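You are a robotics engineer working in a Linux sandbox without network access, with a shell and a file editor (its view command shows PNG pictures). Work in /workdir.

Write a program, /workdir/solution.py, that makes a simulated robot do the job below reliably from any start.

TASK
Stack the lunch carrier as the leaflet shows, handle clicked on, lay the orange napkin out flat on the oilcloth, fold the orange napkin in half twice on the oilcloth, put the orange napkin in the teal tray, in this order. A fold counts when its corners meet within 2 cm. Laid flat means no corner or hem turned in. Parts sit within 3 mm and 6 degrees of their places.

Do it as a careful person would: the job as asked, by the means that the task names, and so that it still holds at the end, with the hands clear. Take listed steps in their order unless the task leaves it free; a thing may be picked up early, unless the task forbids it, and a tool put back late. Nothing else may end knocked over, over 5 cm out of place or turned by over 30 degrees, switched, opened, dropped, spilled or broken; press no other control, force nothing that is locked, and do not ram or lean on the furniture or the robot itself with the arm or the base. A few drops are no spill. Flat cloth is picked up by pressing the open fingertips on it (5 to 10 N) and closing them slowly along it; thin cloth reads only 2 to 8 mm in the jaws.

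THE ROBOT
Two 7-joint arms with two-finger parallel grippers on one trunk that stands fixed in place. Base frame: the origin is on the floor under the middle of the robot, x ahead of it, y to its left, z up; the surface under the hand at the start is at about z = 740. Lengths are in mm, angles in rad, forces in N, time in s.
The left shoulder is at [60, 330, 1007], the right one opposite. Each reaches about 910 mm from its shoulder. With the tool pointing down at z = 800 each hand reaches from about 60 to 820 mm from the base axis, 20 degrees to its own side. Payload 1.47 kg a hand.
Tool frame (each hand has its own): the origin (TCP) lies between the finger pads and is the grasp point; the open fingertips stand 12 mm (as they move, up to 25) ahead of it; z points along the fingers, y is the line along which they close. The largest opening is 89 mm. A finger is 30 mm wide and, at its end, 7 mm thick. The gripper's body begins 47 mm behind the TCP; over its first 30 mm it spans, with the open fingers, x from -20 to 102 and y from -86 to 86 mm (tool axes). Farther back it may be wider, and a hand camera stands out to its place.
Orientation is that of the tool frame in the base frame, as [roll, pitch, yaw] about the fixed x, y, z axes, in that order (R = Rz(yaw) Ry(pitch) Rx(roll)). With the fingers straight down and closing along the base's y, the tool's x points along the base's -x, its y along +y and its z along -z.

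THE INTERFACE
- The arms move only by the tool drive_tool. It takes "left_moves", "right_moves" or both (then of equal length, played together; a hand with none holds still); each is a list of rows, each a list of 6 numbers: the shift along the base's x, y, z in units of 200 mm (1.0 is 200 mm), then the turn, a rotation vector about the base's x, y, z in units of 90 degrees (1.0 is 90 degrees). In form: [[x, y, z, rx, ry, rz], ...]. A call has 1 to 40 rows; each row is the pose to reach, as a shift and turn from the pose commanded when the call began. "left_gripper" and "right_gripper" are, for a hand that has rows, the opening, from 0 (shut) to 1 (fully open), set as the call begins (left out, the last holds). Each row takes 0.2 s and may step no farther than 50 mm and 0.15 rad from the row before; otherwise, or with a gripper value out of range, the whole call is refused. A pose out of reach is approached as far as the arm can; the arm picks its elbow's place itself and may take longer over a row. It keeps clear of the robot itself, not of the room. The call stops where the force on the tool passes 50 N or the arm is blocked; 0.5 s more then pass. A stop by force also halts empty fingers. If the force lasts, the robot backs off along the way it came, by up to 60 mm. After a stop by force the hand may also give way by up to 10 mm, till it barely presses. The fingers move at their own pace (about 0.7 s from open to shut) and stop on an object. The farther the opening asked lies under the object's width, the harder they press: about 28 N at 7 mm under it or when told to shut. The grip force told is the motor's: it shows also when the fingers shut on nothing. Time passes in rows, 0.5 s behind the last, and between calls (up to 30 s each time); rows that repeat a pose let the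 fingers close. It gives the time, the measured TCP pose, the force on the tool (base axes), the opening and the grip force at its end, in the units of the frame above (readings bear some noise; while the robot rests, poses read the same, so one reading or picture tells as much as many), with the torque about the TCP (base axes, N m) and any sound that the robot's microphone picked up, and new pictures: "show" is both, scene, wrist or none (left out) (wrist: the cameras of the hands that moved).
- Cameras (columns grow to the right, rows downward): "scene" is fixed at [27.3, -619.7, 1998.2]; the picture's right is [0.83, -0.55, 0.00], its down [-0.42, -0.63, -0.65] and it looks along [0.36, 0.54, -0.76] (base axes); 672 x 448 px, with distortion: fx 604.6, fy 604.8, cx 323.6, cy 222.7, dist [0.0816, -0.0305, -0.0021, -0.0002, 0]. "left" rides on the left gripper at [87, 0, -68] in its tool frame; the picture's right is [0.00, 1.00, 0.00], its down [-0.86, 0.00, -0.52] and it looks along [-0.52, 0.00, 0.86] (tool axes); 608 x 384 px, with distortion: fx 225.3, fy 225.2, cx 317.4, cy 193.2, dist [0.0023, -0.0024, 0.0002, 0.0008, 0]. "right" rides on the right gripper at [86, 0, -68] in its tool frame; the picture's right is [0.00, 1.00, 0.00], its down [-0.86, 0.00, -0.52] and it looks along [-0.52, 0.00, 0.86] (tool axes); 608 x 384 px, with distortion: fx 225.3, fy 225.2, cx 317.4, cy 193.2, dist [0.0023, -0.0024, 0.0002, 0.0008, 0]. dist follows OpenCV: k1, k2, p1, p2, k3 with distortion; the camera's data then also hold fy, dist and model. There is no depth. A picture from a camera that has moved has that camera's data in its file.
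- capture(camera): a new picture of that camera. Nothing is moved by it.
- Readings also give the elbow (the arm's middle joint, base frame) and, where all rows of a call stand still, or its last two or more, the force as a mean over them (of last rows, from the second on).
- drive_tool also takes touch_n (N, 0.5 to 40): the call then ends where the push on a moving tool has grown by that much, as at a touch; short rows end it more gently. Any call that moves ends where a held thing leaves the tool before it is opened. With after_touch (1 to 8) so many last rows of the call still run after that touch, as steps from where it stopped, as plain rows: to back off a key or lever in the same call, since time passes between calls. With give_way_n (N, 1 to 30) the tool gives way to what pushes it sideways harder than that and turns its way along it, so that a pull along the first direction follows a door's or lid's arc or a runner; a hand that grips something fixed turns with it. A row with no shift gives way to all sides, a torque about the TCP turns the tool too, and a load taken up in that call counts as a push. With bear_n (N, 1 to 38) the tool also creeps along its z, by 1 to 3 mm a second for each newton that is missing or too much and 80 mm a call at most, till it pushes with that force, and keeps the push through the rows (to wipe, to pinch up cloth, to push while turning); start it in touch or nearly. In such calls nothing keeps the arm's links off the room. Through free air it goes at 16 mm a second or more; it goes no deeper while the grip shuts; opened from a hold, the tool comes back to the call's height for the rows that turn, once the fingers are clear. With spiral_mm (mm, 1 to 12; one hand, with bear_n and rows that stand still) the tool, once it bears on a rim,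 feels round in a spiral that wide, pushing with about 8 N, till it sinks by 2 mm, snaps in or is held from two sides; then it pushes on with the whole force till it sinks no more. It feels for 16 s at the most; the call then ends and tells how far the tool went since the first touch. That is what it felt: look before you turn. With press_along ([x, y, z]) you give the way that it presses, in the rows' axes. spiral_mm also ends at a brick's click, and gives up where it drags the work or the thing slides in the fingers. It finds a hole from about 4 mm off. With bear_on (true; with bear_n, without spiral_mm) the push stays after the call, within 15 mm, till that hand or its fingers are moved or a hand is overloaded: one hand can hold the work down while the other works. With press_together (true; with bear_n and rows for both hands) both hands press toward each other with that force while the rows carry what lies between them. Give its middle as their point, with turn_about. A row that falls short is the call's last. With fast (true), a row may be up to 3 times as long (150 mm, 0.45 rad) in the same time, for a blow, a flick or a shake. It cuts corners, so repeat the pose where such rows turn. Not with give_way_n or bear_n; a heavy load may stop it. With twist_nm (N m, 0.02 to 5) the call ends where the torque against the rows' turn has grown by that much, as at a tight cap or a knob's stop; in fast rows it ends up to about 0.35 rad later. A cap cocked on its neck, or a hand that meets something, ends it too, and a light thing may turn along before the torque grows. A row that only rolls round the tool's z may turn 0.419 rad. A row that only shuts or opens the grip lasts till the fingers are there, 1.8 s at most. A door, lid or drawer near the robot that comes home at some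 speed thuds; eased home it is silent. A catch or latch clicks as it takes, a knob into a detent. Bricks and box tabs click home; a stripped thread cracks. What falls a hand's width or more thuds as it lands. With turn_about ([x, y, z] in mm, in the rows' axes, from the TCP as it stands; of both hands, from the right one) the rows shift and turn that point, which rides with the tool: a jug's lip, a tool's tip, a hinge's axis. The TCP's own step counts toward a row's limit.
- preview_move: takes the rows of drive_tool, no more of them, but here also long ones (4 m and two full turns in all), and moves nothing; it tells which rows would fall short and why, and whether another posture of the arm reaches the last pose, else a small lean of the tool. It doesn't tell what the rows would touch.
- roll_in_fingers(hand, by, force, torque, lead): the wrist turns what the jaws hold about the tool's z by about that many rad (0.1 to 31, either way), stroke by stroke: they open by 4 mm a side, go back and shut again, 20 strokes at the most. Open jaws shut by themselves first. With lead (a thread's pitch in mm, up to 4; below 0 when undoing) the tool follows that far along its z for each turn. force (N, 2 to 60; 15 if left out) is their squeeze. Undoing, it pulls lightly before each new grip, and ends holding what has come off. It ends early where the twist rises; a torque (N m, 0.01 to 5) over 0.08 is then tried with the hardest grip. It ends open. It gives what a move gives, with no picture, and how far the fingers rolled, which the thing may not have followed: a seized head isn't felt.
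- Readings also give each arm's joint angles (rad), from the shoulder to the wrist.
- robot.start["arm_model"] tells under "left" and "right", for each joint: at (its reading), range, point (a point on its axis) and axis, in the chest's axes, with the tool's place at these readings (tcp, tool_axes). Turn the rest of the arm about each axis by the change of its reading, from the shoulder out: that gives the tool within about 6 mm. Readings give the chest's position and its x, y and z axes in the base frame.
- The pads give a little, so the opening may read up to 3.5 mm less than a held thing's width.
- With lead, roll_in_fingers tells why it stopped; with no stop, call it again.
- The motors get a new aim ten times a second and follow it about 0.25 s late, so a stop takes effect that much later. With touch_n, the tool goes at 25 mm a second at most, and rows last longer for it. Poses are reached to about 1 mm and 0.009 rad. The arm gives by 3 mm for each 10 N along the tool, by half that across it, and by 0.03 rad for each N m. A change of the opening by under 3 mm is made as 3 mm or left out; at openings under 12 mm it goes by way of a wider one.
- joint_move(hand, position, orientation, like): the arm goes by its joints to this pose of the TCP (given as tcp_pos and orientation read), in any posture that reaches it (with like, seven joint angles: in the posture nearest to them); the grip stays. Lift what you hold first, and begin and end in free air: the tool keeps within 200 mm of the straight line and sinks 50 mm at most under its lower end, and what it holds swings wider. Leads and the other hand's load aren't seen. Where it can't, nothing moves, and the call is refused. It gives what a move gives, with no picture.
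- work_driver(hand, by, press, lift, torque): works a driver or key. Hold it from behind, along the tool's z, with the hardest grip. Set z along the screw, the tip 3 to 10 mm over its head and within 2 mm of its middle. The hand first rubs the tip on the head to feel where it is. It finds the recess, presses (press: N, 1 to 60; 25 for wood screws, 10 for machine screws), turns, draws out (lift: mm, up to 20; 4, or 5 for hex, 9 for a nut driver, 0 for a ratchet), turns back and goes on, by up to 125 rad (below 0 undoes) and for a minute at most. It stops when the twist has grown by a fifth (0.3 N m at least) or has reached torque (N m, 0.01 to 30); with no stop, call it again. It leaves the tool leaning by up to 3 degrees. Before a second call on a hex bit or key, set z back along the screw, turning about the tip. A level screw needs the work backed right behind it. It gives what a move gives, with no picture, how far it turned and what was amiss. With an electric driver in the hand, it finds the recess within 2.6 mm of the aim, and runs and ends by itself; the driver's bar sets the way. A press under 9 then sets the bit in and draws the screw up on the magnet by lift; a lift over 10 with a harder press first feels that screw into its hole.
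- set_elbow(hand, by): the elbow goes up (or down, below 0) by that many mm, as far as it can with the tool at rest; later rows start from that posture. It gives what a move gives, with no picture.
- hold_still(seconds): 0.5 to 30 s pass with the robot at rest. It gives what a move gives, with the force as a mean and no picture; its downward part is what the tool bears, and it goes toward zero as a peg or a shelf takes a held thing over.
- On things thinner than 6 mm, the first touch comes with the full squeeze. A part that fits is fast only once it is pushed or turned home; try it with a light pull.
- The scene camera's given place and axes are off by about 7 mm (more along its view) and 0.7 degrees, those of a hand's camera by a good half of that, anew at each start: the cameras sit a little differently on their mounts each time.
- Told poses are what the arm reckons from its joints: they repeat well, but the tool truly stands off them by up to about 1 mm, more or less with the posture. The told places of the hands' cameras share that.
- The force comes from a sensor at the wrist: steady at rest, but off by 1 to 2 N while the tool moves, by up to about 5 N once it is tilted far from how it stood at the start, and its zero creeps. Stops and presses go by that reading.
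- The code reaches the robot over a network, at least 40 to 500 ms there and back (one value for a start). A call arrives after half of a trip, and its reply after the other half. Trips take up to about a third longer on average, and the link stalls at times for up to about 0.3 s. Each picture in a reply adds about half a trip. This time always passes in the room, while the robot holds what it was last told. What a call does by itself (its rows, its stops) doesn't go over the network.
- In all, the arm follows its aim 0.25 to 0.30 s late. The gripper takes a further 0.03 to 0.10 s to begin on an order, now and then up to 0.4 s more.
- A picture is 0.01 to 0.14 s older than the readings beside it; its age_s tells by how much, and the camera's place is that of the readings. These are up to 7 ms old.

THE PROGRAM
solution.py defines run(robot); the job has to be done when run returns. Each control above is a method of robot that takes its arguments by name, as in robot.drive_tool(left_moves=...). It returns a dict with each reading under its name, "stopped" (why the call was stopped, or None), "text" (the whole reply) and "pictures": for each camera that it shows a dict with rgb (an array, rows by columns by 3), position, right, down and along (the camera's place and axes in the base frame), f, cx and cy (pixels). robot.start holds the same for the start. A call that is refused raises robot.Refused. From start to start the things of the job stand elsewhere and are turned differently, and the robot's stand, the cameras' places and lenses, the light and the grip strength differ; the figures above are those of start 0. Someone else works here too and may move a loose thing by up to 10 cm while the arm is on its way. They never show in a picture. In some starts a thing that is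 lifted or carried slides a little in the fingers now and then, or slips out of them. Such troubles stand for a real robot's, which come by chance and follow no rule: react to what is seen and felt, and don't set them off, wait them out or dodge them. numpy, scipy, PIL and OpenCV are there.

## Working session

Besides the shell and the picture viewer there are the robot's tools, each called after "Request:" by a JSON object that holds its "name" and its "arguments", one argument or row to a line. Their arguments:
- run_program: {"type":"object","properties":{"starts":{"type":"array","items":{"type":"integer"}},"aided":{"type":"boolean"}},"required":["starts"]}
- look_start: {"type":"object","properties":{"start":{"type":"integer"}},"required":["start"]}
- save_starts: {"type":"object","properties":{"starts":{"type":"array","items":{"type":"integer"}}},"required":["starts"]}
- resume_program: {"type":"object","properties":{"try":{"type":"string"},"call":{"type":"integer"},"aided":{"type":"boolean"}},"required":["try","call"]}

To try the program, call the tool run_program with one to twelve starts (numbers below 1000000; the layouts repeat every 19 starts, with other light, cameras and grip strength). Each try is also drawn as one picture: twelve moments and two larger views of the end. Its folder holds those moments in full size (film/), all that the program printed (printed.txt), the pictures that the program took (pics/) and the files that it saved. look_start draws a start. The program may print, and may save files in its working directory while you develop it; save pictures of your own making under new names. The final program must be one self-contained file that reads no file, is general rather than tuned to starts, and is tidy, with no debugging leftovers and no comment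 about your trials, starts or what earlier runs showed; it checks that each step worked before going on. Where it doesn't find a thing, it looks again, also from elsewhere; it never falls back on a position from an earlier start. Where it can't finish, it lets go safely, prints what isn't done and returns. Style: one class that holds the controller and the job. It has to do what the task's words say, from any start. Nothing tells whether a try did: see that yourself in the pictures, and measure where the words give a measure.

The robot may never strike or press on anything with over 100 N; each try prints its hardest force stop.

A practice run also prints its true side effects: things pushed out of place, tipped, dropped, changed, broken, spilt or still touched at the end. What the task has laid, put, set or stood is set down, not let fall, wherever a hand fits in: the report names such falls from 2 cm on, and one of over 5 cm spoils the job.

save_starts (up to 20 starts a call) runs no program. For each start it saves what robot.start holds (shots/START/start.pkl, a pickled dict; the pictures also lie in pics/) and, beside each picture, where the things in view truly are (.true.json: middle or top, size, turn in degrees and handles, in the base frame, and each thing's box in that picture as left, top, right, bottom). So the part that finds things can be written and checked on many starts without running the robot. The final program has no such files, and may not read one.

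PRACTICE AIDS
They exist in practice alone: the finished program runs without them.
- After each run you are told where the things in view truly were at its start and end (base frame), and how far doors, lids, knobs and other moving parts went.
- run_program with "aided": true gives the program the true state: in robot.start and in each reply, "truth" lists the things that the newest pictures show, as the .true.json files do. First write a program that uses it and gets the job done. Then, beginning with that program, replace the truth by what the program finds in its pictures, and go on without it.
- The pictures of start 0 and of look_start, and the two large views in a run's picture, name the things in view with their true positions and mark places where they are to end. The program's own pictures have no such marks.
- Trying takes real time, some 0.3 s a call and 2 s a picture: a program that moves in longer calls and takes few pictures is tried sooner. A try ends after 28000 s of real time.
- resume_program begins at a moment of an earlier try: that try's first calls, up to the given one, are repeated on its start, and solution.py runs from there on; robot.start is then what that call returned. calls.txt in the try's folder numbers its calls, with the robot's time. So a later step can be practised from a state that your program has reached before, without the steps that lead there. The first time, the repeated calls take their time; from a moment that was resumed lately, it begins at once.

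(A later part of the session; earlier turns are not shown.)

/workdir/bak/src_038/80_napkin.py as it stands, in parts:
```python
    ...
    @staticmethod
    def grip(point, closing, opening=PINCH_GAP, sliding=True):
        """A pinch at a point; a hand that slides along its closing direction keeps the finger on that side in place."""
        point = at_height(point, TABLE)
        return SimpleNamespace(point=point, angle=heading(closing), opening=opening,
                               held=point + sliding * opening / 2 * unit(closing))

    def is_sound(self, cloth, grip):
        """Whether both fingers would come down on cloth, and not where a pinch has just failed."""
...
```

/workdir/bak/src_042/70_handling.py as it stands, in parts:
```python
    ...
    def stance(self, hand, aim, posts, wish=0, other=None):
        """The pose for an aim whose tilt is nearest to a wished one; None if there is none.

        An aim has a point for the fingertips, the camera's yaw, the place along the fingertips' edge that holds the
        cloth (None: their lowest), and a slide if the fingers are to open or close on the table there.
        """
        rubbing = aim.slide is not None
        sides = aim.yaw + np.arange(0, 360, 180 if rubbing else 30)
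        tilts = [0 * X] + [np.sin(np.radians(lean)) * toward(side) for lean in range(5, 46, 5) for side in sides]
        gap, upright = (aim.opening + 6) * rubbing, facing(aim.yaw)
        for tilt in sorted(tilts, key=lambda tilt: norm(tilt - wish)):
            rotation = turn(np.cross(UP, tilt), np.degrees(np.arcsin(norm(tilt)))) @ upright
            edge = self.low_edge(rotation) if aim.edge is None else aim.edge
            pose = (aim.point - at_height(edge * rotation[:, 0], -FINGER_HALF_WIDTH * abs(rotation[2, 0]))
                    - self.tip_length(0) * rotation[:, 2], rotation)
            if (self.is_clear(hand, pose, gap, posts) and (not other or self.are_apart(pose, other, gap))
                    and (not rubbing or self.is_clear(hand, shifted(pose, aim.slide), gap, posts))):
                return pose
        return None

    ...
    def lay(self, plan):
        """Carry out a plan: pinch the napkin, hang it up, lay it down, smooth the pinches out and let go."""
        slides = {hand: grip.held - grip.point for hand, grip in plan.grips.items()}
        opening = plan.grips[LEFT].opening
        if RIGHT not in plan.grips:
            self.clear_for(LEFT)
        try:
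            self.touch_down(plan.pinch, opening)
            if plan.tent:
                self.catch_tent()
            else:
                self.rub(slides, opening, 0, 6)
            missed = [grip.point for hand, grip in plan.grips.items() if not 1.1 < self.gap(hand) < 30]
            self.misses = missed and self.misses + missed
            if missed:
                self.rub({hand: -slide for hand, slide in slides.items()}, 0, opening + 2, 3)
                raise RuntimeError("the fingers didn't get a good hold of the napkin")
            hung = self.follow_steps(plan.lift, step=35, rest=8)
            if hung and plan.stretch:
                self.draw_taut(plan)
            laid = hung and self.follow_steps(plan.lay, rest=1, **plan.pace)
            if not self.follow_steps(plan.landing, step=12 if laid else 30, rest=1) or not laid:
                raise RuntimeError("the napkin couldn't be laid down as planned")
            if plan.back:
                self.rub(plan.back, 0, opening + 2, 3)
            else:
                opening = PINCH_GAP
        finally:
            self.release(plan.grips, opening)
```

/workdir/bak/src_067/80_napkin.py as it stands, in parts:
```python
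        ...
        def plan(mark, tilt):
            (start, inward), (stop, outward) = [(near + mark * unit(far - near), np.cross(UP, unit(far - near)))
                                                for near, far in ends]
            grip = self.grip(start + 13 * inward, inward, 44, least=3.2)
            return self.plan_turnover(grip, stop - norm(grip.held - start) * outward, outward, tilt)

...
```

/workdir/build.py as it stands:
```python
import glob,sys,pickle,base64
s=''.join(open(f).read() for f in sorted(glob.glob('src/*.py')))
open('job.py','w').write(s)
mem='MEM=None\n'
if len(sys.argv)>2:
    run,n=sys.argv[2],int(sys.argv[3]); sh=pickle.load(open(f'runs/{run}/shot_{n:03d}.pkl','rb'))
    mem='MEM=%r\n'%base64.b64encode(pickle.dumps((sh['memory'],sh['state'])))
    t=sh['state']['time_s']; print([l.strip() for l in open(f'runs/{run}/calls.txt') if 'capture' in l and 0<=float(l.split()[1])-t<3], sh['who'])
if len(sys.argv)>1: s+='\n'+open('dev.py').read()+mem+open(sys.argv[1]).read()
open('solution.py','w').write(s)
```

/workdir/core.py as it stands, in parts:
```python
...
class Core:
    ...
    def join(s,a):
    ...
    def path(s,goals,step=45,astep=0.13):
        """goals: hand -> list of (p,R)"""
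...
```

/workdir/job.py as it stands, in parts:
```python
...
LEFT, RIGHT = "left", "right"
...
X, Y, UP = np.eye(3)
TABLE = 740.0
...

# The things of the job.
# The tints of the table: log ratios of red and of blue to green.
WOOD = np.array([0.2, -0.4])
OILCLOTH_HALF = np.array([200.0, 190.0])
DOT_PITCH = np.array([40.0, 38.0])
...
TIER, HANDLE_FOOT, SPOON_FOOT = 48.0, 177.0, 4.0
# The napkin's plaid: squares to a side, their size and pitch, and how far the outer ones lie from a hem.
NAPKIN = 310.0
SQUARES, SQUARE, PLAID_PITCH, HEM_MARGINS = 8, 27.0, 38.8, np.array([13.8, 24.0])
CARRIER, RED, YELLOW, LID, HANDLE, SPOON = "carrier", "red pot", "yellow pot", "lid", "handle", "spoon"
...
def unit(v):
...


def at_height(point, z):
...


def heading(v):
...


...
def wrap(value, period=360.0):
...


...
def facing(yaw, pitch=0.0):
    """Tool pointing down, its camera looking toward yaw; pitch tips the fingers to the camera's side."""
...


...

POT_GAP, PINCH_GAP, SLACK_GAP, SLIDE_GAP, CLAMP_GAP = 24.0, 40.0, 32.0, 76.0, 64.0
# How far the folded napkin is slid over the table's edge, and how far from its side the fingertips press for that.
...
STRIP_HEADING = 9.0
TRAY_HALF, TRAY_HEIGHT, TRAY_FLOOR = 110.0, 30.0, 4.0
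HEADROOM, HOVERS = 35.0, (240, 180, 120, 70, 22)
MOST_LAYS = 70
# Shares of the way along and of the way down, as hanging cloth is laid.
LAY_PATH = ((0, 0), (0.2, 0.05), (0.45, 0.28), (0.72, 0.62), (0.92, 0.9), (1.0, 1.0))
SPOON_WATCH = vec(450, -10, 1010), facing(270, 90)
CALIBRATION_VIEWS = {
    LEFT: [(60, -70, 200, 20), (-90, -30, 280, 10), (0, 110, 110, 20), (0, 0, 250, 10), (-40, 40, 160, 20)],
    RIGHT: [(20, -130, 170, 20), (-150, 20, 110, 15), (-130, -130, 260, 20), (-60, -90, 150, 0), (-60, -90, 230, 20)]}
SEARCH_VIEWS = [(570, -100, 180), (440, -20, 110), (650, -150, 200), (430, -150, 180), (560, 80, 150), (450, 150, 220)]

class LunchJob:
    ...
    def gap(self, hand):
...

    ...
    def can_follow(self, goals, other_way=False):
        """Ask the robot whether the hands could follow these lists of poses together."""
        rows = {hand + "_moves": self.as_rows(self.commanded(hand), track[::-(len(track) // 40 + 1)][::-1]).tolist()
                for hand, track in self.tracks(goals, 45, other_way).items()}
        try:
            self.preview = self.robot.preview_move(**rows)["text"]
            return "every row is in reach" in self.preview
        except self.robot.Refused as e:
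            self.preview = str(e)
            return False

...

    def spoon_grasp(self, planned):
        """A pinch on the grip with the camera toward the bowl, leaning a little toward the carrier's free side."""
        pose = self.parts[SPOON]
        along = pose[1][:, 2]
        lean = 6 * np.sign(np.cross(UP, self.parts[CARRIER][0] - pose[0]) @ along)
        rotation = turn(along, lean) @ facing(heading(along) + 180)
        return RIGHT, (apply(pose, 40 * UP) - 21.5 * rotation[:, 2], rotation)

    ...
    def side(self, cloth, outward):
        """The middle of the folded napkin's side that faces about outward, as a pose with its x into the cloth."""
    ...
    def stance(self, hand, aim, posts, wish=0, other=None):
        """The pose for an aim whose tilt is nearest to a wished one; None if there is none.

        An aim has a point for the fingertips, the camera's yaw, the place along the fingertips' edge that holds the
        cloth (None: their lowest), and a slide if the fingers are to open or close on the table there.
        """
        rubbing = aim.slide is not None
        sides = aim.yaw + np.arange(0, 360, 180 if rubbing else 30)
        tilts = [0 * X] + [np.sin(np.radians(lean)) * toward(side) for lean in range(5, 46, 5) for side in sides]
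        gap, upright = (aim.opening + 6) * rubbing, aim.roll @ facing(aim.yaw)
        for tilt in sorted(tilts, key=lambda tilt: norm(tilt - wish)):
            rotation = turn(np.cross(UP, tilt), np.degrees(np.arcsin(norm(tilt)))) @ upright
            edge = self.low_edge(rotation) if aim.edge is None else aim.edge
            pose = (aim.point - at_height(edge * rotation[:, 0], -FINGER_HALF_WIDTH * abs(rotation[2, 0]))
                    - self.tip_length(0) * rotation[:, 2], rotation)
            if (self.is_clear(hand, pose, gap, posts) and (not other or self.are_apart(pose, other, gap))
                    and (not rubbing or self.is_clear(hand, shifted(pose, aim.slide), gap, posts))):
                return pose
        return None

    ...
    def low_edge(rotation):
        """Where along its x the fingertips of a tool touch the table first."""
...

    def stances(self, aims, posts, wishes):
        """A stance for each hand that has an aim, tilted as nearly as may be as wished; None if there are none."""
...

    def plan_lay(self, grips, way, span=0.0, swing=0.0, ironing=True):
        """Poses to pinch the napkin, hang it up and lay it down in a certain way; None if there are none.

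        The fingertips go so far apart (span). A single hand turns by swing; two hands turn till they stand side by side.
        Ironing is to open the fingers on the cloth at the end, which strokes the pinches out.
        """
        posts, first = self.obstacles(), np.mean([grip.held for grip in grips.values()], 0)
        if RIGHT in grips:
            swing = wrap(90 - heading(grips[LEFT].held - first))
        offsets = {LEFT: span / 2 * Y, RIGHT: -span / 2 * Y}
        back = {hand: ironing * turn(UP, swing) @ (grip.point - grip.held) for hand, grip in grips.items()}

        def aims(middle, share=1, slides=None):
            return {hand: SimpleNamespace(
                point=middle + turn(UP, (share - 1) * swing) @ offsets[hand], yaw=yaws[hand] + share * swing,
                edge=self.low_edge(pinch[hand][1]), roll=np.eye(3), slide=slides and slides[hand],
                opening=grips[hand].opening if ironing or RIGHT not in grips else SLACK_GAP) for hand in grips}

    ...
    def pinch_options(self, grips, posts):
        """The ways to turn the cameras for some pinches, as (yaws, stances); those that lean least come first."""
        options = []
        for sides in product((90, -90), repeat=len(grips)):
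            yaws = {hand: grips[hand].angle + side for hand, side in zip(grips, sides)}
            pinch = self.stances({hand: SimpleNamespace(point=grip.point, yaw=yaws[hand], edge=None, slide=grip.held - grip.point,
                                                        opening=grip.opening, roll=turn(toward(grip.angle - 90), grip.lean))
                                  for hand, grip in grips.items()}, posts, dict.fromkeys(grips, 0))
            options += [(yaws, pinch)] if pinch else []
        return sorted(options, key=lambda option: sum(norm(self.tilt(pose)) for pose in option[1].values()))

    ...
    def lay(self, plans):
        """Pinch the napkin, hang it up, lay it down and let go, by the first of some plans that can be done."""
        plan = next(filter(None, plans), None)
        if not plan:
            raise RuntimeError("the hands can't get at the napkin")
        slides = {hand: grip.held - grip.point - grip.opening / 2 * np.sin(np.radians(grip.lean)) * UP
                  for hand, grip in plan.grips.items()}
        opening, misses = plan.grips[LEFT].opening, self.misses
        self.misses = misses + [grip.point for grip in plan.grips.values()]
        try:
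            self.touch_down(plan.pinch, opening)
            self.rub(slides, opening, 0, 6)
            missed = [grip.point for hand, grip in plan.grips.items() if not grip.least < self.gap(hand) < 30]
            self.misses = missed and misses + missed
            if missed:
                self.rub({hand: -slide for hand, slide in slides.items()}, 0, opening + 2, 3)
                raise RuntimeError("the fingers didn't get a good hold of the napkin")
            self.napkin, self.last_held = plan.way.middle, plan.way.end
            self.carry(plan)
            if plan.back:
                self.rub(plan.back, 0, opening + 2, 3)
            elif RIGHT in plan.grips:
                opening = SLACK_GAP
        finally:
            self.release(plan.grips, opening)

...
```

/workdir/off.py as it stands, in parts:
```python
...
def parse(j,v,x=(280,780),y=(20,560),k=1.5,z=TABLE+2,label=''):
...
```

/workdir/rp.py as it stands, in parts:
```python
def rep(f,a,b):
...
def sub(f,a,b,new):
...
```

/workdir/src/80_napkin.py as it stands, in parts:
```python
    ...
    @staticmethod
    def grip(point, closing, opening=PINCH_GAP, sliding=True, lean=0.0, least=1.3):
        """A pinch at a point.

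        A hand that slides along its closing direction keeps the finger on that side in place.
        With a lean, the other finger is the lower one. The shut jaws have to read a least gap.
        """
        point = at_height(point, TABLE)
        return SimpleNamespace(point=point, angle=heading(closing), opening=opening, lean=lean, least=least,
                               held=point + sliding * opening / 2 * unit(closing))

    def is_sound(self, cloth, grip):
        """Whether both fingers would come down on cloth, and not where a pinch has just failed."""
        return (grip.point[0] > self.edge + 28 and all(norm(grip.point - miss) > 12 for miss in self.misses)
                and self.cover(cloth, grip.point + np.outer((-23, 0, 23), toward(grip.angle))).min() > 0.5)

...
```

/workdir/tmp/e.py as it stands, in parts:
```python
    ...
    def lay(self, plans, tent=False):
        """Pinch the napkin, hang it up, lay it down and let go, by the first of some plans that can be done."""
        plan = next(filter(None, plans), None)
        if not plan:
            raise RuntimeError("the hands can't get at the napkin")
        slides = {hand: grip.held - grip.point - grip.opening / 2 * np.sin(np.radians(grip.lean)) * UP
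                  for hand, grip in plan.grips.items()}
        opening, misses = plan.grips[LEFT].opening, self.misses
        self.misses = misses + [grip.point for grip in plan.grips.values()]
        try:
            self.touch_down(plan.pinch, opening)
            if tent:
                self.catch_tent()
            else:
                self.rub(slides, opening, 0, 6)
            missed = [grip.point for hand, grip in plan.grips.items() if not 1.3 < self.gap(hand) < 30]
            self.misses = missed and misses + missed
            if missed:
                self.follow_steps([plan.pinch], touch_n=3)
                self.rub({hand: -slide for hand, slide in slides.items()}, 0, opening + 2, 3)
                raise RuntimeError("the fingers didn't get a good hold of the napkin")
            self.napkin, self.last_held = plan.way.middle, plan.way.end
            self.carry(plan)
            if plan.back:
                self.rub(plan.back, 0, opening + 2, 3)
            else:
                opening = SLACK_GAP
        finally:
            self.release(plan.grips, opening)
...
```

```bash
cd /workdir; cat dev.py x_full.py rp.py
```

```text
# ======================================================== development hooks
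import pickle, time, traceback
np.set_printoptions(precision=1, suppress=True, linewidth=170)
class Dev(LunchJob):
    count = 0
    def __init__(self, robot):
        super().__init__(robot); self.logf = open('log.txt', 'w'); self.T = {}; self.calls = 0; self.tag = ''
        self.note_truth(robot.start)
        if MEM:
            import base64
            m, st = pickle.loads(base64.b64decode(MEM)); m.pop('clicked', 0); vars(self).update(m); self.state = {**st, **robot.start}; self.count = 0
    def note_truth(self, r):
        self.T.update({t['name']: t for t in r.get('truth') or []})
    def log(self, *a):
        print(f"[{self.state['time_s']:.0f}]", *a, file=self.logf, flush=True)
    def memory(self):
        return {k: v for k, v in vars(self).items() if k not in ('robot', 'state', 'logf', 'troubles') and not callable(v)}
    def look(self, hand):
        r = self.robot.capture(camera=hand); self.note_truth(r); pic = r['pictures'][hand]
        who = '/'.join(f.name for f in traceback.extract_stack()[-4:-1])
        pickle.dump(dict(pic=pic, hand=hand, who=who, memory=self.memory(), truth=r.get('truth'), state={k: v for k, v in self.state.items() if k not in ('pictures', 'text', 'truth')}), open(f'shot_{self.count:03d}.pkl', 'wb'))
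        self.log(f'LOOK {self.count:03d}', hand, who); self.count += 1
        return self.make_view(hand, pic)
    def scene(self):
        r = self.robot.capture(camera='scene'); self.note_truth(r); return r
    def drive(self, **a):
        s = super().drive(**a); t = self.state
        who = '/'.join([f.name for f in traceback.extract_stack()[:-1] if f.name not in ('move', 'move_both', 'go', 'drive', 'lead')][-2:])
        for h in (LEFT, RIGHT):
            if h + '_moves' in a:
                self.log(who, h[0], len(a[h + '_moves']), self.pose(h)[0], 'F', self.force(h), 'gap', self.gap(h), {k: v for k, v in a.items() if not k.endswith(('moves', 'gripper'))} or '', 'STOP ' + s.split('hand):')[-1][:60] if s else '', 'j', '[' + ' '.join('%.3f' % a for a in t[h + '_joint angles']) + ']', 'q', np.array(Rotation.from_matrix(self.pose(h)[1]).as_rotvec()).round(3).tolist())
        extra = [l for l in t['text'].splitlines() if not l.startswith(('time_s', 'left_', 'right_', 'chest', 'left joints allow', 'right joints allow', 'stopped in row'))]
        if extra: self.log('   text:', ' | '.join(extra)[:400])
        return s
    def can_follow(self, goals, other_way=False):
        ok = super().can_follow(goals, other_way)
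        if not ok or len(goals) > 1: self.log('   preview', ok, self.kind, self.preview[:330].replace('\n', ' | '))
        return ok
    def unwind(self, hand, pose):
        a = np.array(self.state[hand + '_joint angles']); super().unwind(hand, pose); b = np.array(self.state[hand + '_joint angles'])
        if abs(a - b).max() > 0.01: self.log('   rearrange', hand, a, b, self.state['stopped'], 'err %.0f' % self.error(hand, pose))
    def gauge(self, hand, views, freedom):
        h = self.held[hand]; old = h.pose
        try: super().gauge(hand, views, freedom)
        finally:
            d = chain(inverse(old), h.pose); self.log('   gauge', h.name, d[0], np.degrees(Rotation.from_matrix(d[1]).as_rotvec()), 'support %.2f' % self.support(views, chain(self.pose(hand), h.pose), SHAPES[h.name], 2))
    def spot(self, name, view):
        ok = super().spot(name, view); p = self.parts.get(name)
        self.log('   spot', name, ok, *((p[0], '%.1f' % heading(p[1][:, 0]), p[1][:, 2]) if ok else ()))
        return ok
    def tell(self, *names):
        for n in names:
            t = self.T.get(n); print(n, t and (t.get('centre'), t.get('yaw'), t.get('tilt'), t.get('foot_top_z')))
    def track(self, name, view, *a):
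        ok = super().track(name, view, *a); p = self.parts[name]; v = self.past_load(view); o = self.shape_of(name)
        self.log('   track', name, ok, p[0], '%.1f' % heading(p[1][:, 0]), 'support %.2f seen %d/%d' % (self.support([v], p, o), self.trace(v, p, o)[3].sum(), len(o.edges)))
        return ok
    def guard(self, *steps):
        try:
            for step in steps: step()
        except RuntimeError as e:
            print('FAIL', e); self.log('FAIL', e)
    def nap(self, tag='', hand=None, say=True):
        if hand: self.look(hand)
        else: self.scene()
        t = self.T['orange napkin']; c = np.array(t['own_corners'])
        line = f"{tag} {c.astype(int).tolist()} open {t['lies_open']} top {t['top_z']:.0f} gaps {self.gap(LEFT)} {self.gap(RIGHT)}".replace(', ', ',')
        self.log('NAP', line)
        if say: print(line)
        return c
    def cheat(self):
        self.scene(); self.oilcloth = vec(*self.T['oilcloth']['top']), np.eye(3)
    def props(self):
        """obstacles from the truth, as if the carrier were finished"""
        self.scene()
        for n, t in ((CARRIER, 'lunch carrier'), (RED, 'red lunch pot'), (YELLOW, 'yellow lunch pot')):
            self.parts[n] = at_height(self.T[t]['centre'], TABLE), turn(UP, self.T[t]['yaw'] + 180)
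        self.stack = [CARRIER, RED, YELLOW, LID, HANDLE, SPOON]
    note = ''; kind = ''
    def rub(self, slides, start, stop, force):
        super().rub(slides, start, stop, force)
        if stop == 0: self.note += ''.join(f" {h[0]}{self.gap(h)}/{np.degrees(np.arcsin(norm(self.tilt(self.pose(h))))):.0f}" for h in slides)
    def record(self, tag):
        self.scene(); t = self.T['orange napkin']; c = np.array(t['own_corners'])
        self.log('REC', tag, '|', self.kind, '|', self.note, '| open', t['lies_open'], 'top %.0f' % t['top_z'], 'sides', norm(c - np.roll(c, -1, 0)).astype(int).tolist(), '| shot', self.count)
    def attempt(self, step):
        try: return step()
        except self.troubles as e:
            self.note += ' !' + str(e)[:60]; self.log('TROUBLE', e, '' if isinstance(e, RuntimeError) else traceback.format_exc())
            if self.loud: print('Trouble', e)
    loud = True
    def gaps_between(self, tag):
        self.scene(); t = self.T['orange napkin']; c = np.array(t['own_corners'])
        d = sorted(int(norm(a - b)) for a, b in combinations(c, 2))
        line = f"{tag} {self.note} d {d} top {t['top_z']:.0f} open {t['lies_open']} {(c - self.oilcloth[0]).astype(int).tolist()}".replace(', ', ',')
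        self.log('FOLD', line); self.note = ''; return line
def run(robot):
    j=Dev(robot); j.loud=False; out=[]; n=[0]
    def wrap_step(name,k):
        f=getattr(j,name)
        def g(c):
            if j.state['time_s']>LIMIT: raise KeyboardInterrupt
            j.note=''; j.kind=name
            try: j.attempt(lambda:f(c))
            finally:
                if k is None: n[0]+=1; j.record(f'{n[0]}')
                else:
                    bad='!'*('!' in j.note); j.gaps_between(name); p=np.array(j.T['orange napkin']['own_corners']); d=sorted(norm(a-b) for a,b in combinations(p,2))[k]
                    out.append(f"{f'@{n[0]} '*(k==1)}{name[-3:]}:{d:.0f}{bad}"); n[0]=0
        setattr(j,name,g)
    if robot.start.get('truth'):
        for name,k in (('spread',None),('fold_first',1),('fold_second',5),('put_in_tray',5)): wrap_step(name,k)
    pr=j.progress
    def progress(c):
        r=pr(c); s=j.sheet(c); q=j.corners(c)
        j.log('SEEN',r,'share %.2f'%c.share,'flaw',s and round(s.flaw,1),norm(q-np.roll(q,1,0)),'shot',j.count-1); return r
    j.progress=progress
    sc=j.stack_carrier
    def stack(): sc(); out.append(f"carrier@{j.state['time_s']:.0f}{j.note}")
    j.stack_carrier=stack
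    try: j.run()
    except KeyboardInterrupt: out.append(f'TIME @{n[0]}')
    except Exception as e: j.log('CRASH',traceback.format_exc()); out.append('crash '+repr(e)[:80])
    print(*out)
LIMIT=1400
def rep(f,a,b):
    f=f if '/' in f or f.endswith('.py') else __import__('glob').glob(f'src/{f}*')[0]
    s=open(f).read(); assert s.count(a)==1,(f,a,s.count(a)); open(f,'w').write(s.replace(a,b))
def sub(f,a,b,new):
    f=f if '/' in f or f.endswith('.py') else __import__('glob').glob(f'src/{f}*')[0]
    s=open(f).read(); i=s.index(a); k=s.index(b,i) if b else len(s); open(f,'w').write(s[:i]+new+s[k:])
```

```bash
cd /workdir; cp -r src bak/src_085; python build.py; awk 'length>120{print FILENAME":"FNR": "length}' src/*.py | wc -l; python - <<'E'
import ast,re
s=open('job.py').read(); t=ast.parse(s)
names=[n.id for n in ast.walk(t) if isinstance(n,ast.Name)]
from collections import Counter
c=Counter(names); a=Counter(n.attr for n in ast.walk(t) if isinstance(n,ast.Attribute))
for n in t.body:
    if isinstance(n,ast.Assign):
        for x in ast.walk(n.targets[0]):
            if isinstance(x,ast.Name) and c[x.id]<2: print('const',x.id)
    if isinstance(n,ast.FunctionDef) and c[n.name]<1: print('fn',n.name)
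    if isinstance(n,ast.ClassDef):
        for m in n.body:
            if isinstance(m,ast.FunctionDef):
                if a[m.name]<1: print('method',m.name)
                args=[x.arg for x in m.args.args]; used={x.id for x in ast.walk(m) if isinstance(x,ast.Name)}
                for g in args:
                    if g not in used and g!='self': print('arg',m.name,g)
                st=Counter(x.id for x in ast.walk(m) if isinstance(x,ast.Name) and isinstance(x.ctx,ast.Store)); ld={x.id for x in ast.walk(m) if isinstance(x,ast.Name) and isinstance(x.ctx,ast.Load)}
                for v in st:
                    if v not in ld and v!='_': print('local',m.name,v)
                if not ast.get_docstring(m): print('nodoc',m.name,end='; ')
E
python -m pyflakes job.py 2>&1 | head; ls shots | head -30; ls shots/0; python - <<'E'
import json,glob
f=sorted(glob.glob('/workdir/shots/0/**/*.true.json',recursive=True)); print(f)
d=json.load(open([x for x in f if 'scene' in x][0]))
for t in (d if isinstance(d,list) else d.get('things',d)): print(str(t)[:400])
E
```

```text
35
method __init__
nodoc __init__; nodoc pose; nodoc gap; nodoc force; nodoc spare_reach; nodoc take_in; nodoc drive; nodoc as_rows; nodoc move; nodoc shift; nodoc set_gap; nodoc is_flipped; nodoc park; nodoc make_view; nodoc look; nodoc look_at; nodoc project; nodoc rays; nodoc on_level; nodoc yellow; nodoc tiers; nodoc shape_of; nodoc peaks; nodoc spot_lid; nodoc spot_pot; nodoc spot_carrier; nodoc spot_spoon; nodoc height_over; nodoc put_pot; nodoc lid_grasp; nodoc put_lid; nodoc has_clicked; arg spoon_grasp planned
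nodoc spoon_seat; nodoc put_spoon; nodoc stack_carrier; nodoc on_oilcloth; nodoc is_flat; nodoc misses_posts; nodoc by_hand; nodoc raised; nodoc teal_patches; nodoc find_tray; nodoc in_tray; nodoc free_hands; nodoc run; fn run
python3.13: No module named pyflakes
0
1
10
11
12
13
14
15
16
17
18
2
3
4
5
6
7
8
9
pics
start.pkl
['/workdir/shots/0/pics/000_left.true.json', '/workdir/shots/0/pics/000_right.true.json', '/workdir/shots/0/pics/000_scene.true.json']
{'name': 'lunch carrier', 'centre': [547.0, 21.0, 835.0], 'size': [158.0, 145.0, 191.0], 'yaw': -1.0, 'tilt': 0, 'foot_top_z': [740.0, 931.0], 'box': [325, 241, 383, 327]}
{'name': 'red lunch pot', 'centre': [388.0, -11.0, 767.0], 'size': [158.0, 111.0, 54.0], 'yaw': -90.0, 'tilt': 0, 'foot_top_z': [740.0, 794.0], 'box': [287, 310, 335, 351]}
{'name': 'yellow lunch pot', 'centre': [702.0, -30.0, 767.0], 'size': [158.0, 111.0, 54.0], 'yaw': -90.0, 'tilt': 0, 'foot_top_z': [740.0, 794.0], 'box': [398, 258, 447, 308]}
{'name': 'carrier lid', 'centre': [474.0, -176.0, 754.0], 'size': [112.0, 112.0, 29.0], 'yaw': -88.0, 'tilt': 0, 'foot_top_z': [740.0, 769.0], 'box': [376, 358, 408, 395]}
{'name': 'lunch spoon', 'centre': [685.0, -219.0, 746.0], 'size': [32.0, 12.0, 151.0], 'yaw': 101.0, 'tilt': 90, 'foot_top_z': [737.0, 755.0], 'box': [467, 327, 488, 346]}
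{'name': 'carrier handle', 'centre': [666.0, -143.0, 755.0], 'size': [154.0, 18.0, 30.0], 'yaw': -5.0, 'tilt': 0, 'foot_top_z': [740.0, 770.0], 'box': [411, 309, 468, 346]}
{'name': 'orange napkin', 'centre': [507.0, 633.0, 763.0], 'corners': [[429.0, 754.0, 768.0], [503.0, 523.0, 741.0], [567.0, 632.0, 758.0], [439.0, 764.0, 764.0]], 'top_z': 816.0, 'own_corners': [[549.0, 615.0, 741.0], [503.0, 523.0, 741.0], [532.0, 637.0, 816.0], [439.0, 764.0, 764.0]], 'lies_open': 0.21, 'box': [185, 145, 254, 191]}
{'name': 'oilcloth', 'top': [540.0, 270.0, 740.0], 'size': [380.0, 400.0], 'yaw': -90.0}
{'name': 'lunch tray', 'top': [690.0, 590.0, 744.0], 'size': [212.0, 212.0], 'yaw': -90.0}
{'name': 'white stave', 'centre': [568.0, -473.0, 814.0], 'size': [47.0, 11.0, 132.0], 'yaw': -90.0, 'tilt': 0, 'foot_top_z': [748.0, 880.0], 'box': [516, 439, 537, 455]}
{'name': 'blue stave', 'centre': [568.0, -395.0, 814.0], 'size': [47.0, 11.0, 132.0], 'yaw': -90.0, 'tilt': 0, 'foot_top_z': [748.0, 880.0]}
{'name': 'red stave', 'centre': [614.0, -473.0, 814.0], 'size': [47.0, 11.0, 132.0], 'yaw': -90.0, 'tilt': 0, 'foot_top_z': [748.0, 880.0], 'box': [524, 424, 555, 456]}
{'name': 'white stave', 'centre': [614.0, -395.0, 814.0], 'size': [47.0, 11.0, 132.0], 'yaw': -90.0, 'tilt': 0, 'foot_top_z': [748.0, 880.0]}
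{'name': 'red stave', 'centre': [568.0, -317.0, 814.0], 'size': [47.0, 11.0, 132.0], 'yaw': -90.0, 'tilt': 0, 'foot_top_z': [748.0, 880.0]}
{'name': 'tension hoop', 'centre': [444.0, -384.0, 748.0], 'size': [204.0, 196.0, 16.0], 'yaw': -60.0, 'tilt': 0, 'foot_top_z': [740.0, 756.0], 'box': [393, 446, 400, 454]}
{'name': 'blue stave', 'centre': [614.0, -317.0, 814.0], 'size': [47.0, 11.0, 132.0], 'yaw': -90.0, 'tilt': 0, 'foot_top_z': [748.0, 880.0]}
```

```bash
cd /workdir; python - <<'E'
import json,glob
for k in range(19):
    f=f'/workdir/shots/{k}/pics/000_scene.true.json'
    d=json.load(open(f)); d=d if isinstance(d,list) else d.get('things')
    print(k,[ (t['name'],t.get('centre') or t.get('top')) for t in d if 'leaf' in t['name'] or 'sheet' in t['name'] or 'card' in t['name']], sorted({t['name'] for t in d if any(w in t['name'] for w in ('pot','lunch','carrier','napkin'))}))
E
ls; ls tmp | head -50
```

```text
0 [] ['carrier handle', 'carrier lid', 'lunch carrier', 'lunch spoon', 'lunch tray', 'orange napkin', 'red lunch pot', 'yellow lunch pot']
1 [] ['carrier handle', 'carrier lid', 'lunch carrier', 'lunch spoon', 'lunch tray', 'orange napkin', 'red lunch pot', 'yellow lunch pot']
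2 [] ['carrier handle', 'carrier lid', 'lunch carrier', 'lunch spoon', 'lunch tray', 'orange napkin', 'red lunch pot', 'yellow lunch pot']
3 [] ['carrier handle', 'carrier lid', 'lunch carrier', 'lunch spoon', 'lunch tray', 'orange napkin', 'red lunch pot', 'yellow lunch pot']
4 [] ['carrier handle', 'carrier lid', 'lunch carrier', 'lunch spoon', 'lunch tray', 'orange napkin', 'red lunch pot', 'yellow lunch pot']
5 [] ['carrier handle', 'carrier lid', 'lunch carrier', 'lunch spoon', 'lunch tray', 'orange napkin', 'red lunch pot', 'yellow lunch pot']
6 [] ['carrier handle', 'carrier lid', 'lunch carrier', 'lunch spoon', 'lunch tray', 'orange napkin', 'red lunch pot', 'yellow lunch pot']
7 [] ['carrier handle', 'carrier lid', 'lunch carrier', 'lunch spoon', 'lunch tray', 'orange napkin', 'red lunch pot', 'yellow lunch pot']
8 [] ['carrier handle', 'carrier lid', 'lunch carrier', 'lunch spoon', 'lunch tray', 'orange napkin', 'red lunch pot', 'yellow lunch pot']
9 [] ['carrier handle', 'carrier lid', 'lunch carrier', 'lunch spoon', 'lunch tray', 'orange napkin', 'red lunch pot', 'yellow lunch pot']
10 [] ['carrier handle', 'carrier lid', 'lunch carrier', 'lunch spoon', 'lunch tray', 'orange napkin', 'red lunch pot', 'yellow lunch pot']
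11 [] ['carrier handle', 'carrier lid', 'lunch carrier', 'lunch spoon', 'lunch tray', 'orange napkin', 'red lunch pot', 'yellow lunch pot']
12 [] ['carrier handle', 'carrier lid', 'lunch carrier', 'lunch spoon', 'lunch tray', 'orange napkin', 'red lunch pot', 'yellow lunch pot']
13 [] ['carrier handle', 'carrier lid', 'lunch carrier', 'lunch spoon', 'lunch tray', 'orange napkin', 'red lunch pot', 'yellow lunch pot']
14 [] ['carrier handle', 'carrier lid', 'lunch carrier', 'lunch spoon', 'lunch tray', 'orange napkin', 'red lunch pot', 'yellow lunch pot']
15 [('leaflet', [906.0, -213.0, 873.0])] ['carrier handle', 'carrier lid', 'lunch carrier', 'lunch spoon', 'lunch tray', 'orange napkin', 'red lunch pot', 'yellow lunch pot']
16 [] ['carrier handle', 'carrier lid', 'lunch carrier', 'lunch spoon', 'lunch tray', 'orange napkin', 'red lunch pot', 'yellow lunch pot']
17 [] ['carrier handle', 'carrier lid', 'lunch carrier', 'lunch spoon', 'lunch tray', 'orange napkin', 'red lunch pot', 'yellow lunch pot']
18 [] ['carrier handle', 'carrier lid', 'lunch carrier', 'lunch spoon', 'lunch tray', 'orange napkin', 'red lunch pot', 'yellow lunch pot']
bak
build.py
cal0.py
cal1.py
cal2.py
core.py
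dev.py
e1.py
exp.py
exp_base.py
fk.py
geo.py
job.py
lg
lib0.py
meas.py
off.py
pics
rp.py
runs
shots
solution.py
src
start0
sub.py
t1.py
t10.py
t11.py
t12.py
t13.py
t14.py
t15.py
t16.py
t17.py
t18.py
t19.py
t2.py
t20.py
t21.py
t22.py
t23.py
t24.py
t25.py
t26.py
t27.py
t28.py
t29.py
t3.py
t30.py
t31.py
t32.py
t33.py
t4.py
t5.py
t6.py
t7.py
t8.py
t9.py
tl.py
tmp
x_c1.py
x_c2.py
x_c3.py
x_c4.py
x_c5.py
x_c6.py
x_c7.py
x_c8.py
x_c9.py
x_d1.py
x_d2.py
x_f2.py
x_full.py
x_h1.py
x_i1.py
x_n.py
x_par.py
x_t1.py
x_tr.py
a.png
b.png
c.png
cal_007_start12.pkl
cal_007_start13.pkl
cal_007_start15.pkl
cal_007_start16.pkl
cal_007_start25.pkl
cal_007_start28.pkl
cal_007_start4.pkl
cal_007_start8.pkl
corr1L.npy
corr1R.npy
e.py
halves.pkl
m0.png
m12.png
m18.png
m6.png
near.pkl
q.py
```

View /workdir/start0/pics/000_scene.png

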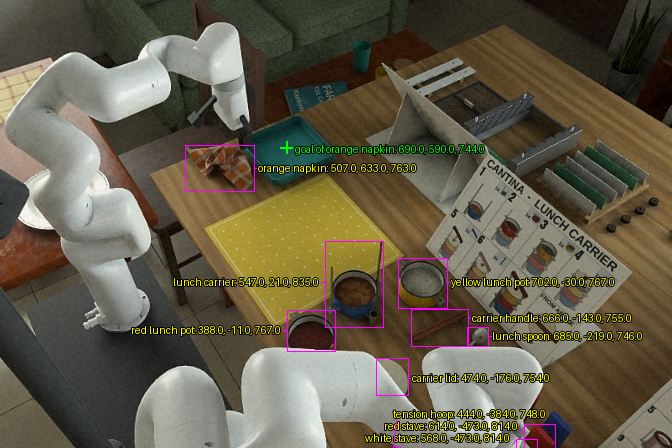

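```bash
cd /workdir; python - <<'E'
import cv2,numpy as np,pickle
ims=[]
for k in range(19):
    s=pickle.load(open(f'shots/{k}/start.pkl','rb')); p=s['pictures']['scene']
    im=p['rgb']; R=np.array([p['right'],p['down'],p['along']])
    ims.append(cv2.resize(im[120:380,390:672],None,fx=1.35,fy=1.35,interpolation=cv2.INTER_CUBIC))
ims.append(0*ims[0])
cv2.imwrite('tmp/a.png',np.vstack([np.hstack(ims[i:i+5]) for i in range(0,20,5)])[...,::-1])
E
```

```text
(no output)
```

View /workdir/tmp/a.png

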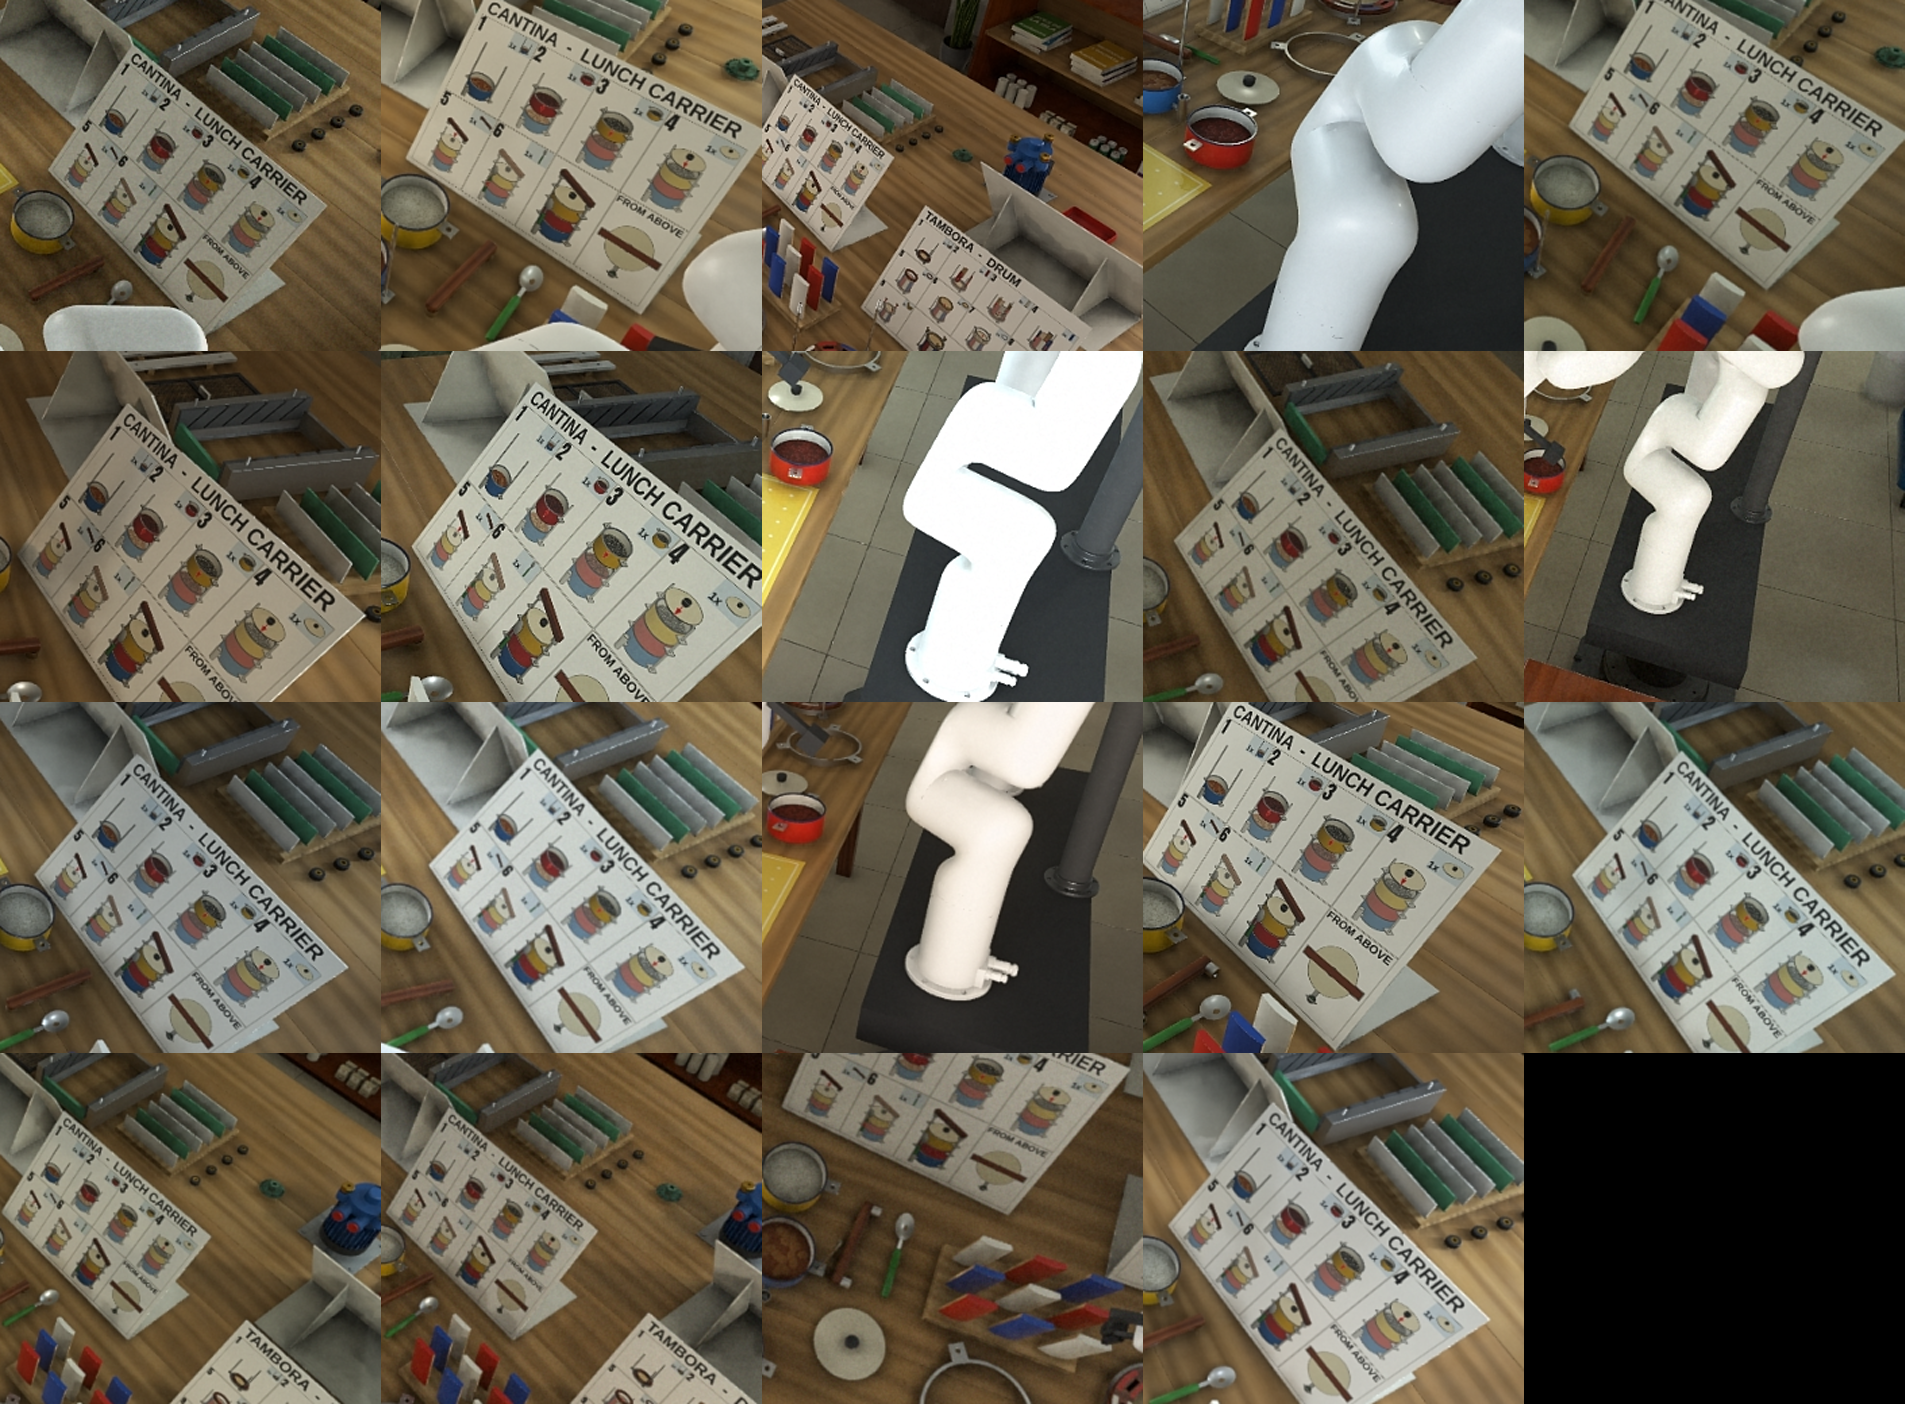

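```bash
cd /workdir; cat > tmp/tidy.py <<'E'
import sys; sys.path.insert(0,'.')
from rp import *
import re
# development leftovers
s=open('src/80_napkin.py').read()
s=''.join(l for l in s.splitlines(True) if not l.rstrip().endswith('# DEV'))
open('src/80_napkin.py','w').write(s)
rep('10','''            self.preview = self.robot.preview_move(**rows)["text"]
            return "every row is in reach" in self.preview
        except self.robot.Refused as e:
            self.preview = str(e)
''','''            return "every row is in reach" in self.robot.preview_move(**rows)["text"]
        except self.robot.Refused:
''')
# unused parameters of a pinch
sub('80','    def grip(point, closing','    def is_sound','''    def grip(point, closing, opening=PINCH_GAP, sliding=True):
        """A pinch at a point; a hand that slides along its closing direction keeps the finger on that side in place."""
        point = at_height(point, TABLE)
        return SimpleNamespace(point=point, angle=heading(closing), opening=opening,
                               held=point + sliding * opening / 2 * unit(closing))

''')
rep('70','gap, upright = (aim.opening + 6) * rubbing, aim.roll @ facing(aim.yaw)','gap, upright = (aim.opening + 6) * rubbing, facing(aim.yaw)')
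rep('70','edge=self.low_edge(pinch[hand][1]), roll=np.eye(3), slide','edge=self.low_edge(pinch[hand][1]), slide')
sub('70','            pinch = self.stances({hand: SimpleNamespace(point=grip.point','            options += [(yaws, pinch)]','''            aims = {hand: SimpleNamespace(point=grip.point, yaw=yaws[hand], edge=None, slide=grip.held - grip.point,
                                          opening=grip.opening) for hand, grip in grips.items()}
            pinch = self.stances(aims, posts, dict.fromkeys(grips, 0))
''')
rep('70','''        slides = {hand: grip.held - grip.point - grip.opening / 2 * np.sin(np.radians(grip.lean)) * UP
                  for hand, grip in plan.grips.items()}
''','''        slides = {hand: grip.held - grip.point for hand, grip in plan.grips.items()}
''')
rep('70','if not grip.least < self.gap(hand) < 30]','if not 1.3 < self.gap(hand) < 30]')
rep('70','def plan_lay(self, grips, way, span=0.0, swing=0.0, ironing=True):','def plan_lay(self, grips, way, span=0.0, ironing=True):')
rep('70','''        The fingertips go so far apart (span). A single hand turns by swing; two hands turn till they stand side by side.
''','''        Two hands swing round till they stand side by side, with their fingertips so far apart (span).
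''')
rep('70','''        if RIGHT in grips:
            swing = wrap(90 - heading(grips[LEFT].held - first))
''','''        swing = wrap(90 - heading(grips[LEFT].held - first)) if RIGHT in grips else 0.0
''')
rep('50','def spoon_grasp(self, planned):','def spoon_grasp(self, _planned):')
rep('00','''# The things of the job.
# The tints of the table: log ratios of red and of blue to green.
WOOD = np.array([0.2, -0.4])
OILCLOTH_HALF''','''# The tints of the table's wood: log ratios of red and of blue to green.
WOOD = np.array([0.2, -0.4])

# The sizes of the things of the job.
OILCLOTH_HALF''')
rep('00','''TRAY_HALF, TRAY_HEIGHT, TRAY_FLOOR = 110.0, 30.0, 4.0
HEADROOM, HOVERS = 35.0, (240, 180, 120, 70, 22)
MOST_LAYS = 70
''','''# How far hanging cloth clears the table, and the heights by which the fingertips come down to it.
HEADROOM, HOVERS = 35.0, (240, 180, 120, 70, 22)
MOST_LAYS = 70
''')
rep('00','''# The napkin's plaid:''','''TRAY_HALF, TRAY_HEIGHT, TRAY_FLOOR = 110.0, 30.0, 4.0
NAPKIN = 310.0
# The napkin's plaid:''')
rep('00','''NAPKIN = 310.0
SQUARES''','SQUARES')
rep('00','''POT_GAP, PINCH_GAP''','''# Openings of the jaws.
POT_GAP, PINCH_GAP''')
rep('00','''SPOON_WATCH = vec''','''
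# From here the right camera sees the spoon hang from the left hand.
SPOON_WATCH = vec''')
rep('00','''CALIBRATION_VIEWS = {''','''# Looks at the oilcloth, as x and y from its middle, and the tool's yaw and pitch.
CALIBRATION_VIEWS = {''')
rep('00','''SEARCH_VIEWS = [''','''# Looks that together cover the carrier's side of the table, as x, y and the tool's yaw.
SEARCH_VIEWS = [''')
E
python tmp/tidy.py; grep -n "swing" src/*.py | grep plan_lay; awk 'length>120{print FILENAME":"FNR": "$0}' src/*.py
```

```text
src/00_head.py:198:     ends = [line_edge(middle + 72.5 * x - 4 * along, middle + 72.5 * x + 4 * along, 8, section=(0, 3.3), end=x, **profile)
src/10_motion.py:192:         """Let an arm whose elbow has wandered or whose wrist has flipped take its easiest posture, far from all things."""
src/20_camera.py:83:         return np.array(boxes), np.vstack([box_corners(*(np.linspace(a, b, max(int(abs(b - a) / 18), 1) + 2) for a, b in box))
src/30_edges.py:51:                 return np.concatenate([((self.project(view, apply(moved, hit.points)) - hit.pixels) * hit.normals).sum(1)
src/30_edges.py:58:                 x = x - np.linalg.solve(slopes.T * weights @ slopes + 2 * np.eye(6), slopes.T * weights @ errors + 2 * x)
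src/40_parts.py:95:         if self.edge_hits(view, pose, shape(self.carrier_edges()[0], body_height=whole.body_height), 1).weight.sum() < 30:
src/50_carrier.py:201:         self.put_on(hand, ROD_HEIGHT - 38, TIER * self.tiers(), lambda view: self.gauge(hand, [view], (3, 3, 3, 4, 4, 3)))
src/50_carrier.py:216:         """A pinch across the bar, best upright and in its middle; a lying handle's has to clear the lid's knob later."""
src/50_carrier.py:219:         for offset, flip, lean in product((0, -22, 22, -44, 44) if standing else (-34, 34), (0, 180), (0, -12, 12, -24, 24)):
src/50_carrier.py:230:             self.travel(watcher, self.lookout(watcher, self.seat(ROD_HEIGHT)[0] - 50 * X, height, facing(180, 17)), height, gap=0)
src/60_cloth.py:30:                 border = max(cv2.findContours(blob.astype(np.uint8), cv2.RETR_EXTERNAL, cv2.CHAIN_APPROX_NONE)[0], key=len)
src/60_cloth.py:33:                                        share=4 * blob.sum() / NAPKIN ** 2, outline=spots[border[:, 0, 1], border[:, 0, 0]])
src/60_cloth.py:128:         points = np.array([square[0] + margin * toward(square[1] + 90 * quarter) for square, margin in zip(row, margins)])
src/60_cloth.py:199:         """Whether the napkin has the size, the straight sides and the unbroken plaid that one or two even folds give it."""
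src/70_handling.py:17:         bend = np.arccos(min((FOREARM ** 2 + back @ back - (ARM_LENGTH - FOREARM) ** 2) / (2 * FOREARM * norm(back)), 1))
src/70_handling.py:21:                           wrist + np.outer(range(0, 300, 40), forearm), wrist + bulge + np.outer((0, 45, 90, 130), forearm)])
src/70_handling.py:30:         return (self.spare_reach(hand, pose) > 8 and self.spare_twist(hand, pose) > 14 and self.wrist(hand, pose)[0] > 190
src/70_handling.py:40:         return (all(self.misses_posts(hand, pose, gap, posts, 5) for steps, gap in legs for a, b in zip(steps, steps[1:])
src/70_handling.py:176:         return (all(self.misses_posts(LEFT, pose, gap, posts, 2) for a, b in zip(poses, poses[1:]) for pose in poses_between(a, b))
src/70_handling.py:196:             tip = vec(self.edge - back, y - back * np.tan(np.radians(ahead)), TABLE + 3 - FINGER_HALF_WIDTH * rotation[2, 0])
src/70_handling.py:208:                                   self.leaning(clamp.ahead + share * swing, clamp.lean - share * (clamp.lean + tilt), clamp.slant), 0)
src/70_handling.py:217:         return [self.at_finger(tip + far * back + rise * UP, rotation, PINCH_GAP) for far, rise in ((0, 0), (26, 4), (36, 60))]
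src/70_handling.py:220:         """Poses that draw the hanging napkin's lower end over the tray's far rim and lay it down, and the fingertip's place."""
src/70_handling.py:223:             stop = self.tray[0] + turn(UP, heading(along)) @ (clamp.depth + 3 - NAPKIN / 4, -OFF_MIDDLE, TRAY_FLOOR + 14)
src/70_handling.py:224:             poses = [self.at_finger(stop + ahead * along + rise * UP, self.leaning(heading(along), lean, clamp.slant), 0)
src/70_handling.py:253:         return [{hand: self.within_reach(hand, shifted(pose, rise * UP)) for hand, pose in poses.items()} for rise in rises]
src/70_handling.py:265:             moves = {hand + "_moves": [[*((share * slide + rise * UP) / 200), 0, 0, 0]] * rows for hand, slide in slides.items()}
src/80_napkin.py:13:         colours, seen = self.colours(self.look_down(border + 20 * Y), grid(xs, border[1] + np.arange(-150, 190, 4), TABLE))
src/80_napkin.py:46:         places = [self.oilcloth[0] + (x, y, 0) for x, y in ((-80, 300), (-20, 20), (-100, 450), (150, 300), (-100, -200))]
src/80_napkin.py:266:                 self.slide([near], ends[0][1][:, 1], (norm(far - goal) - norm(far - near)) * unit(goal - far), swing, far)
src/80_napkin.py:279:         point, goal = apply(side, PRESS_DEPTH * X), vec(self.edge, y + aside, TABLE) + (PRESS_DEPTH - OVERHANG) * toward(ahead)
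```

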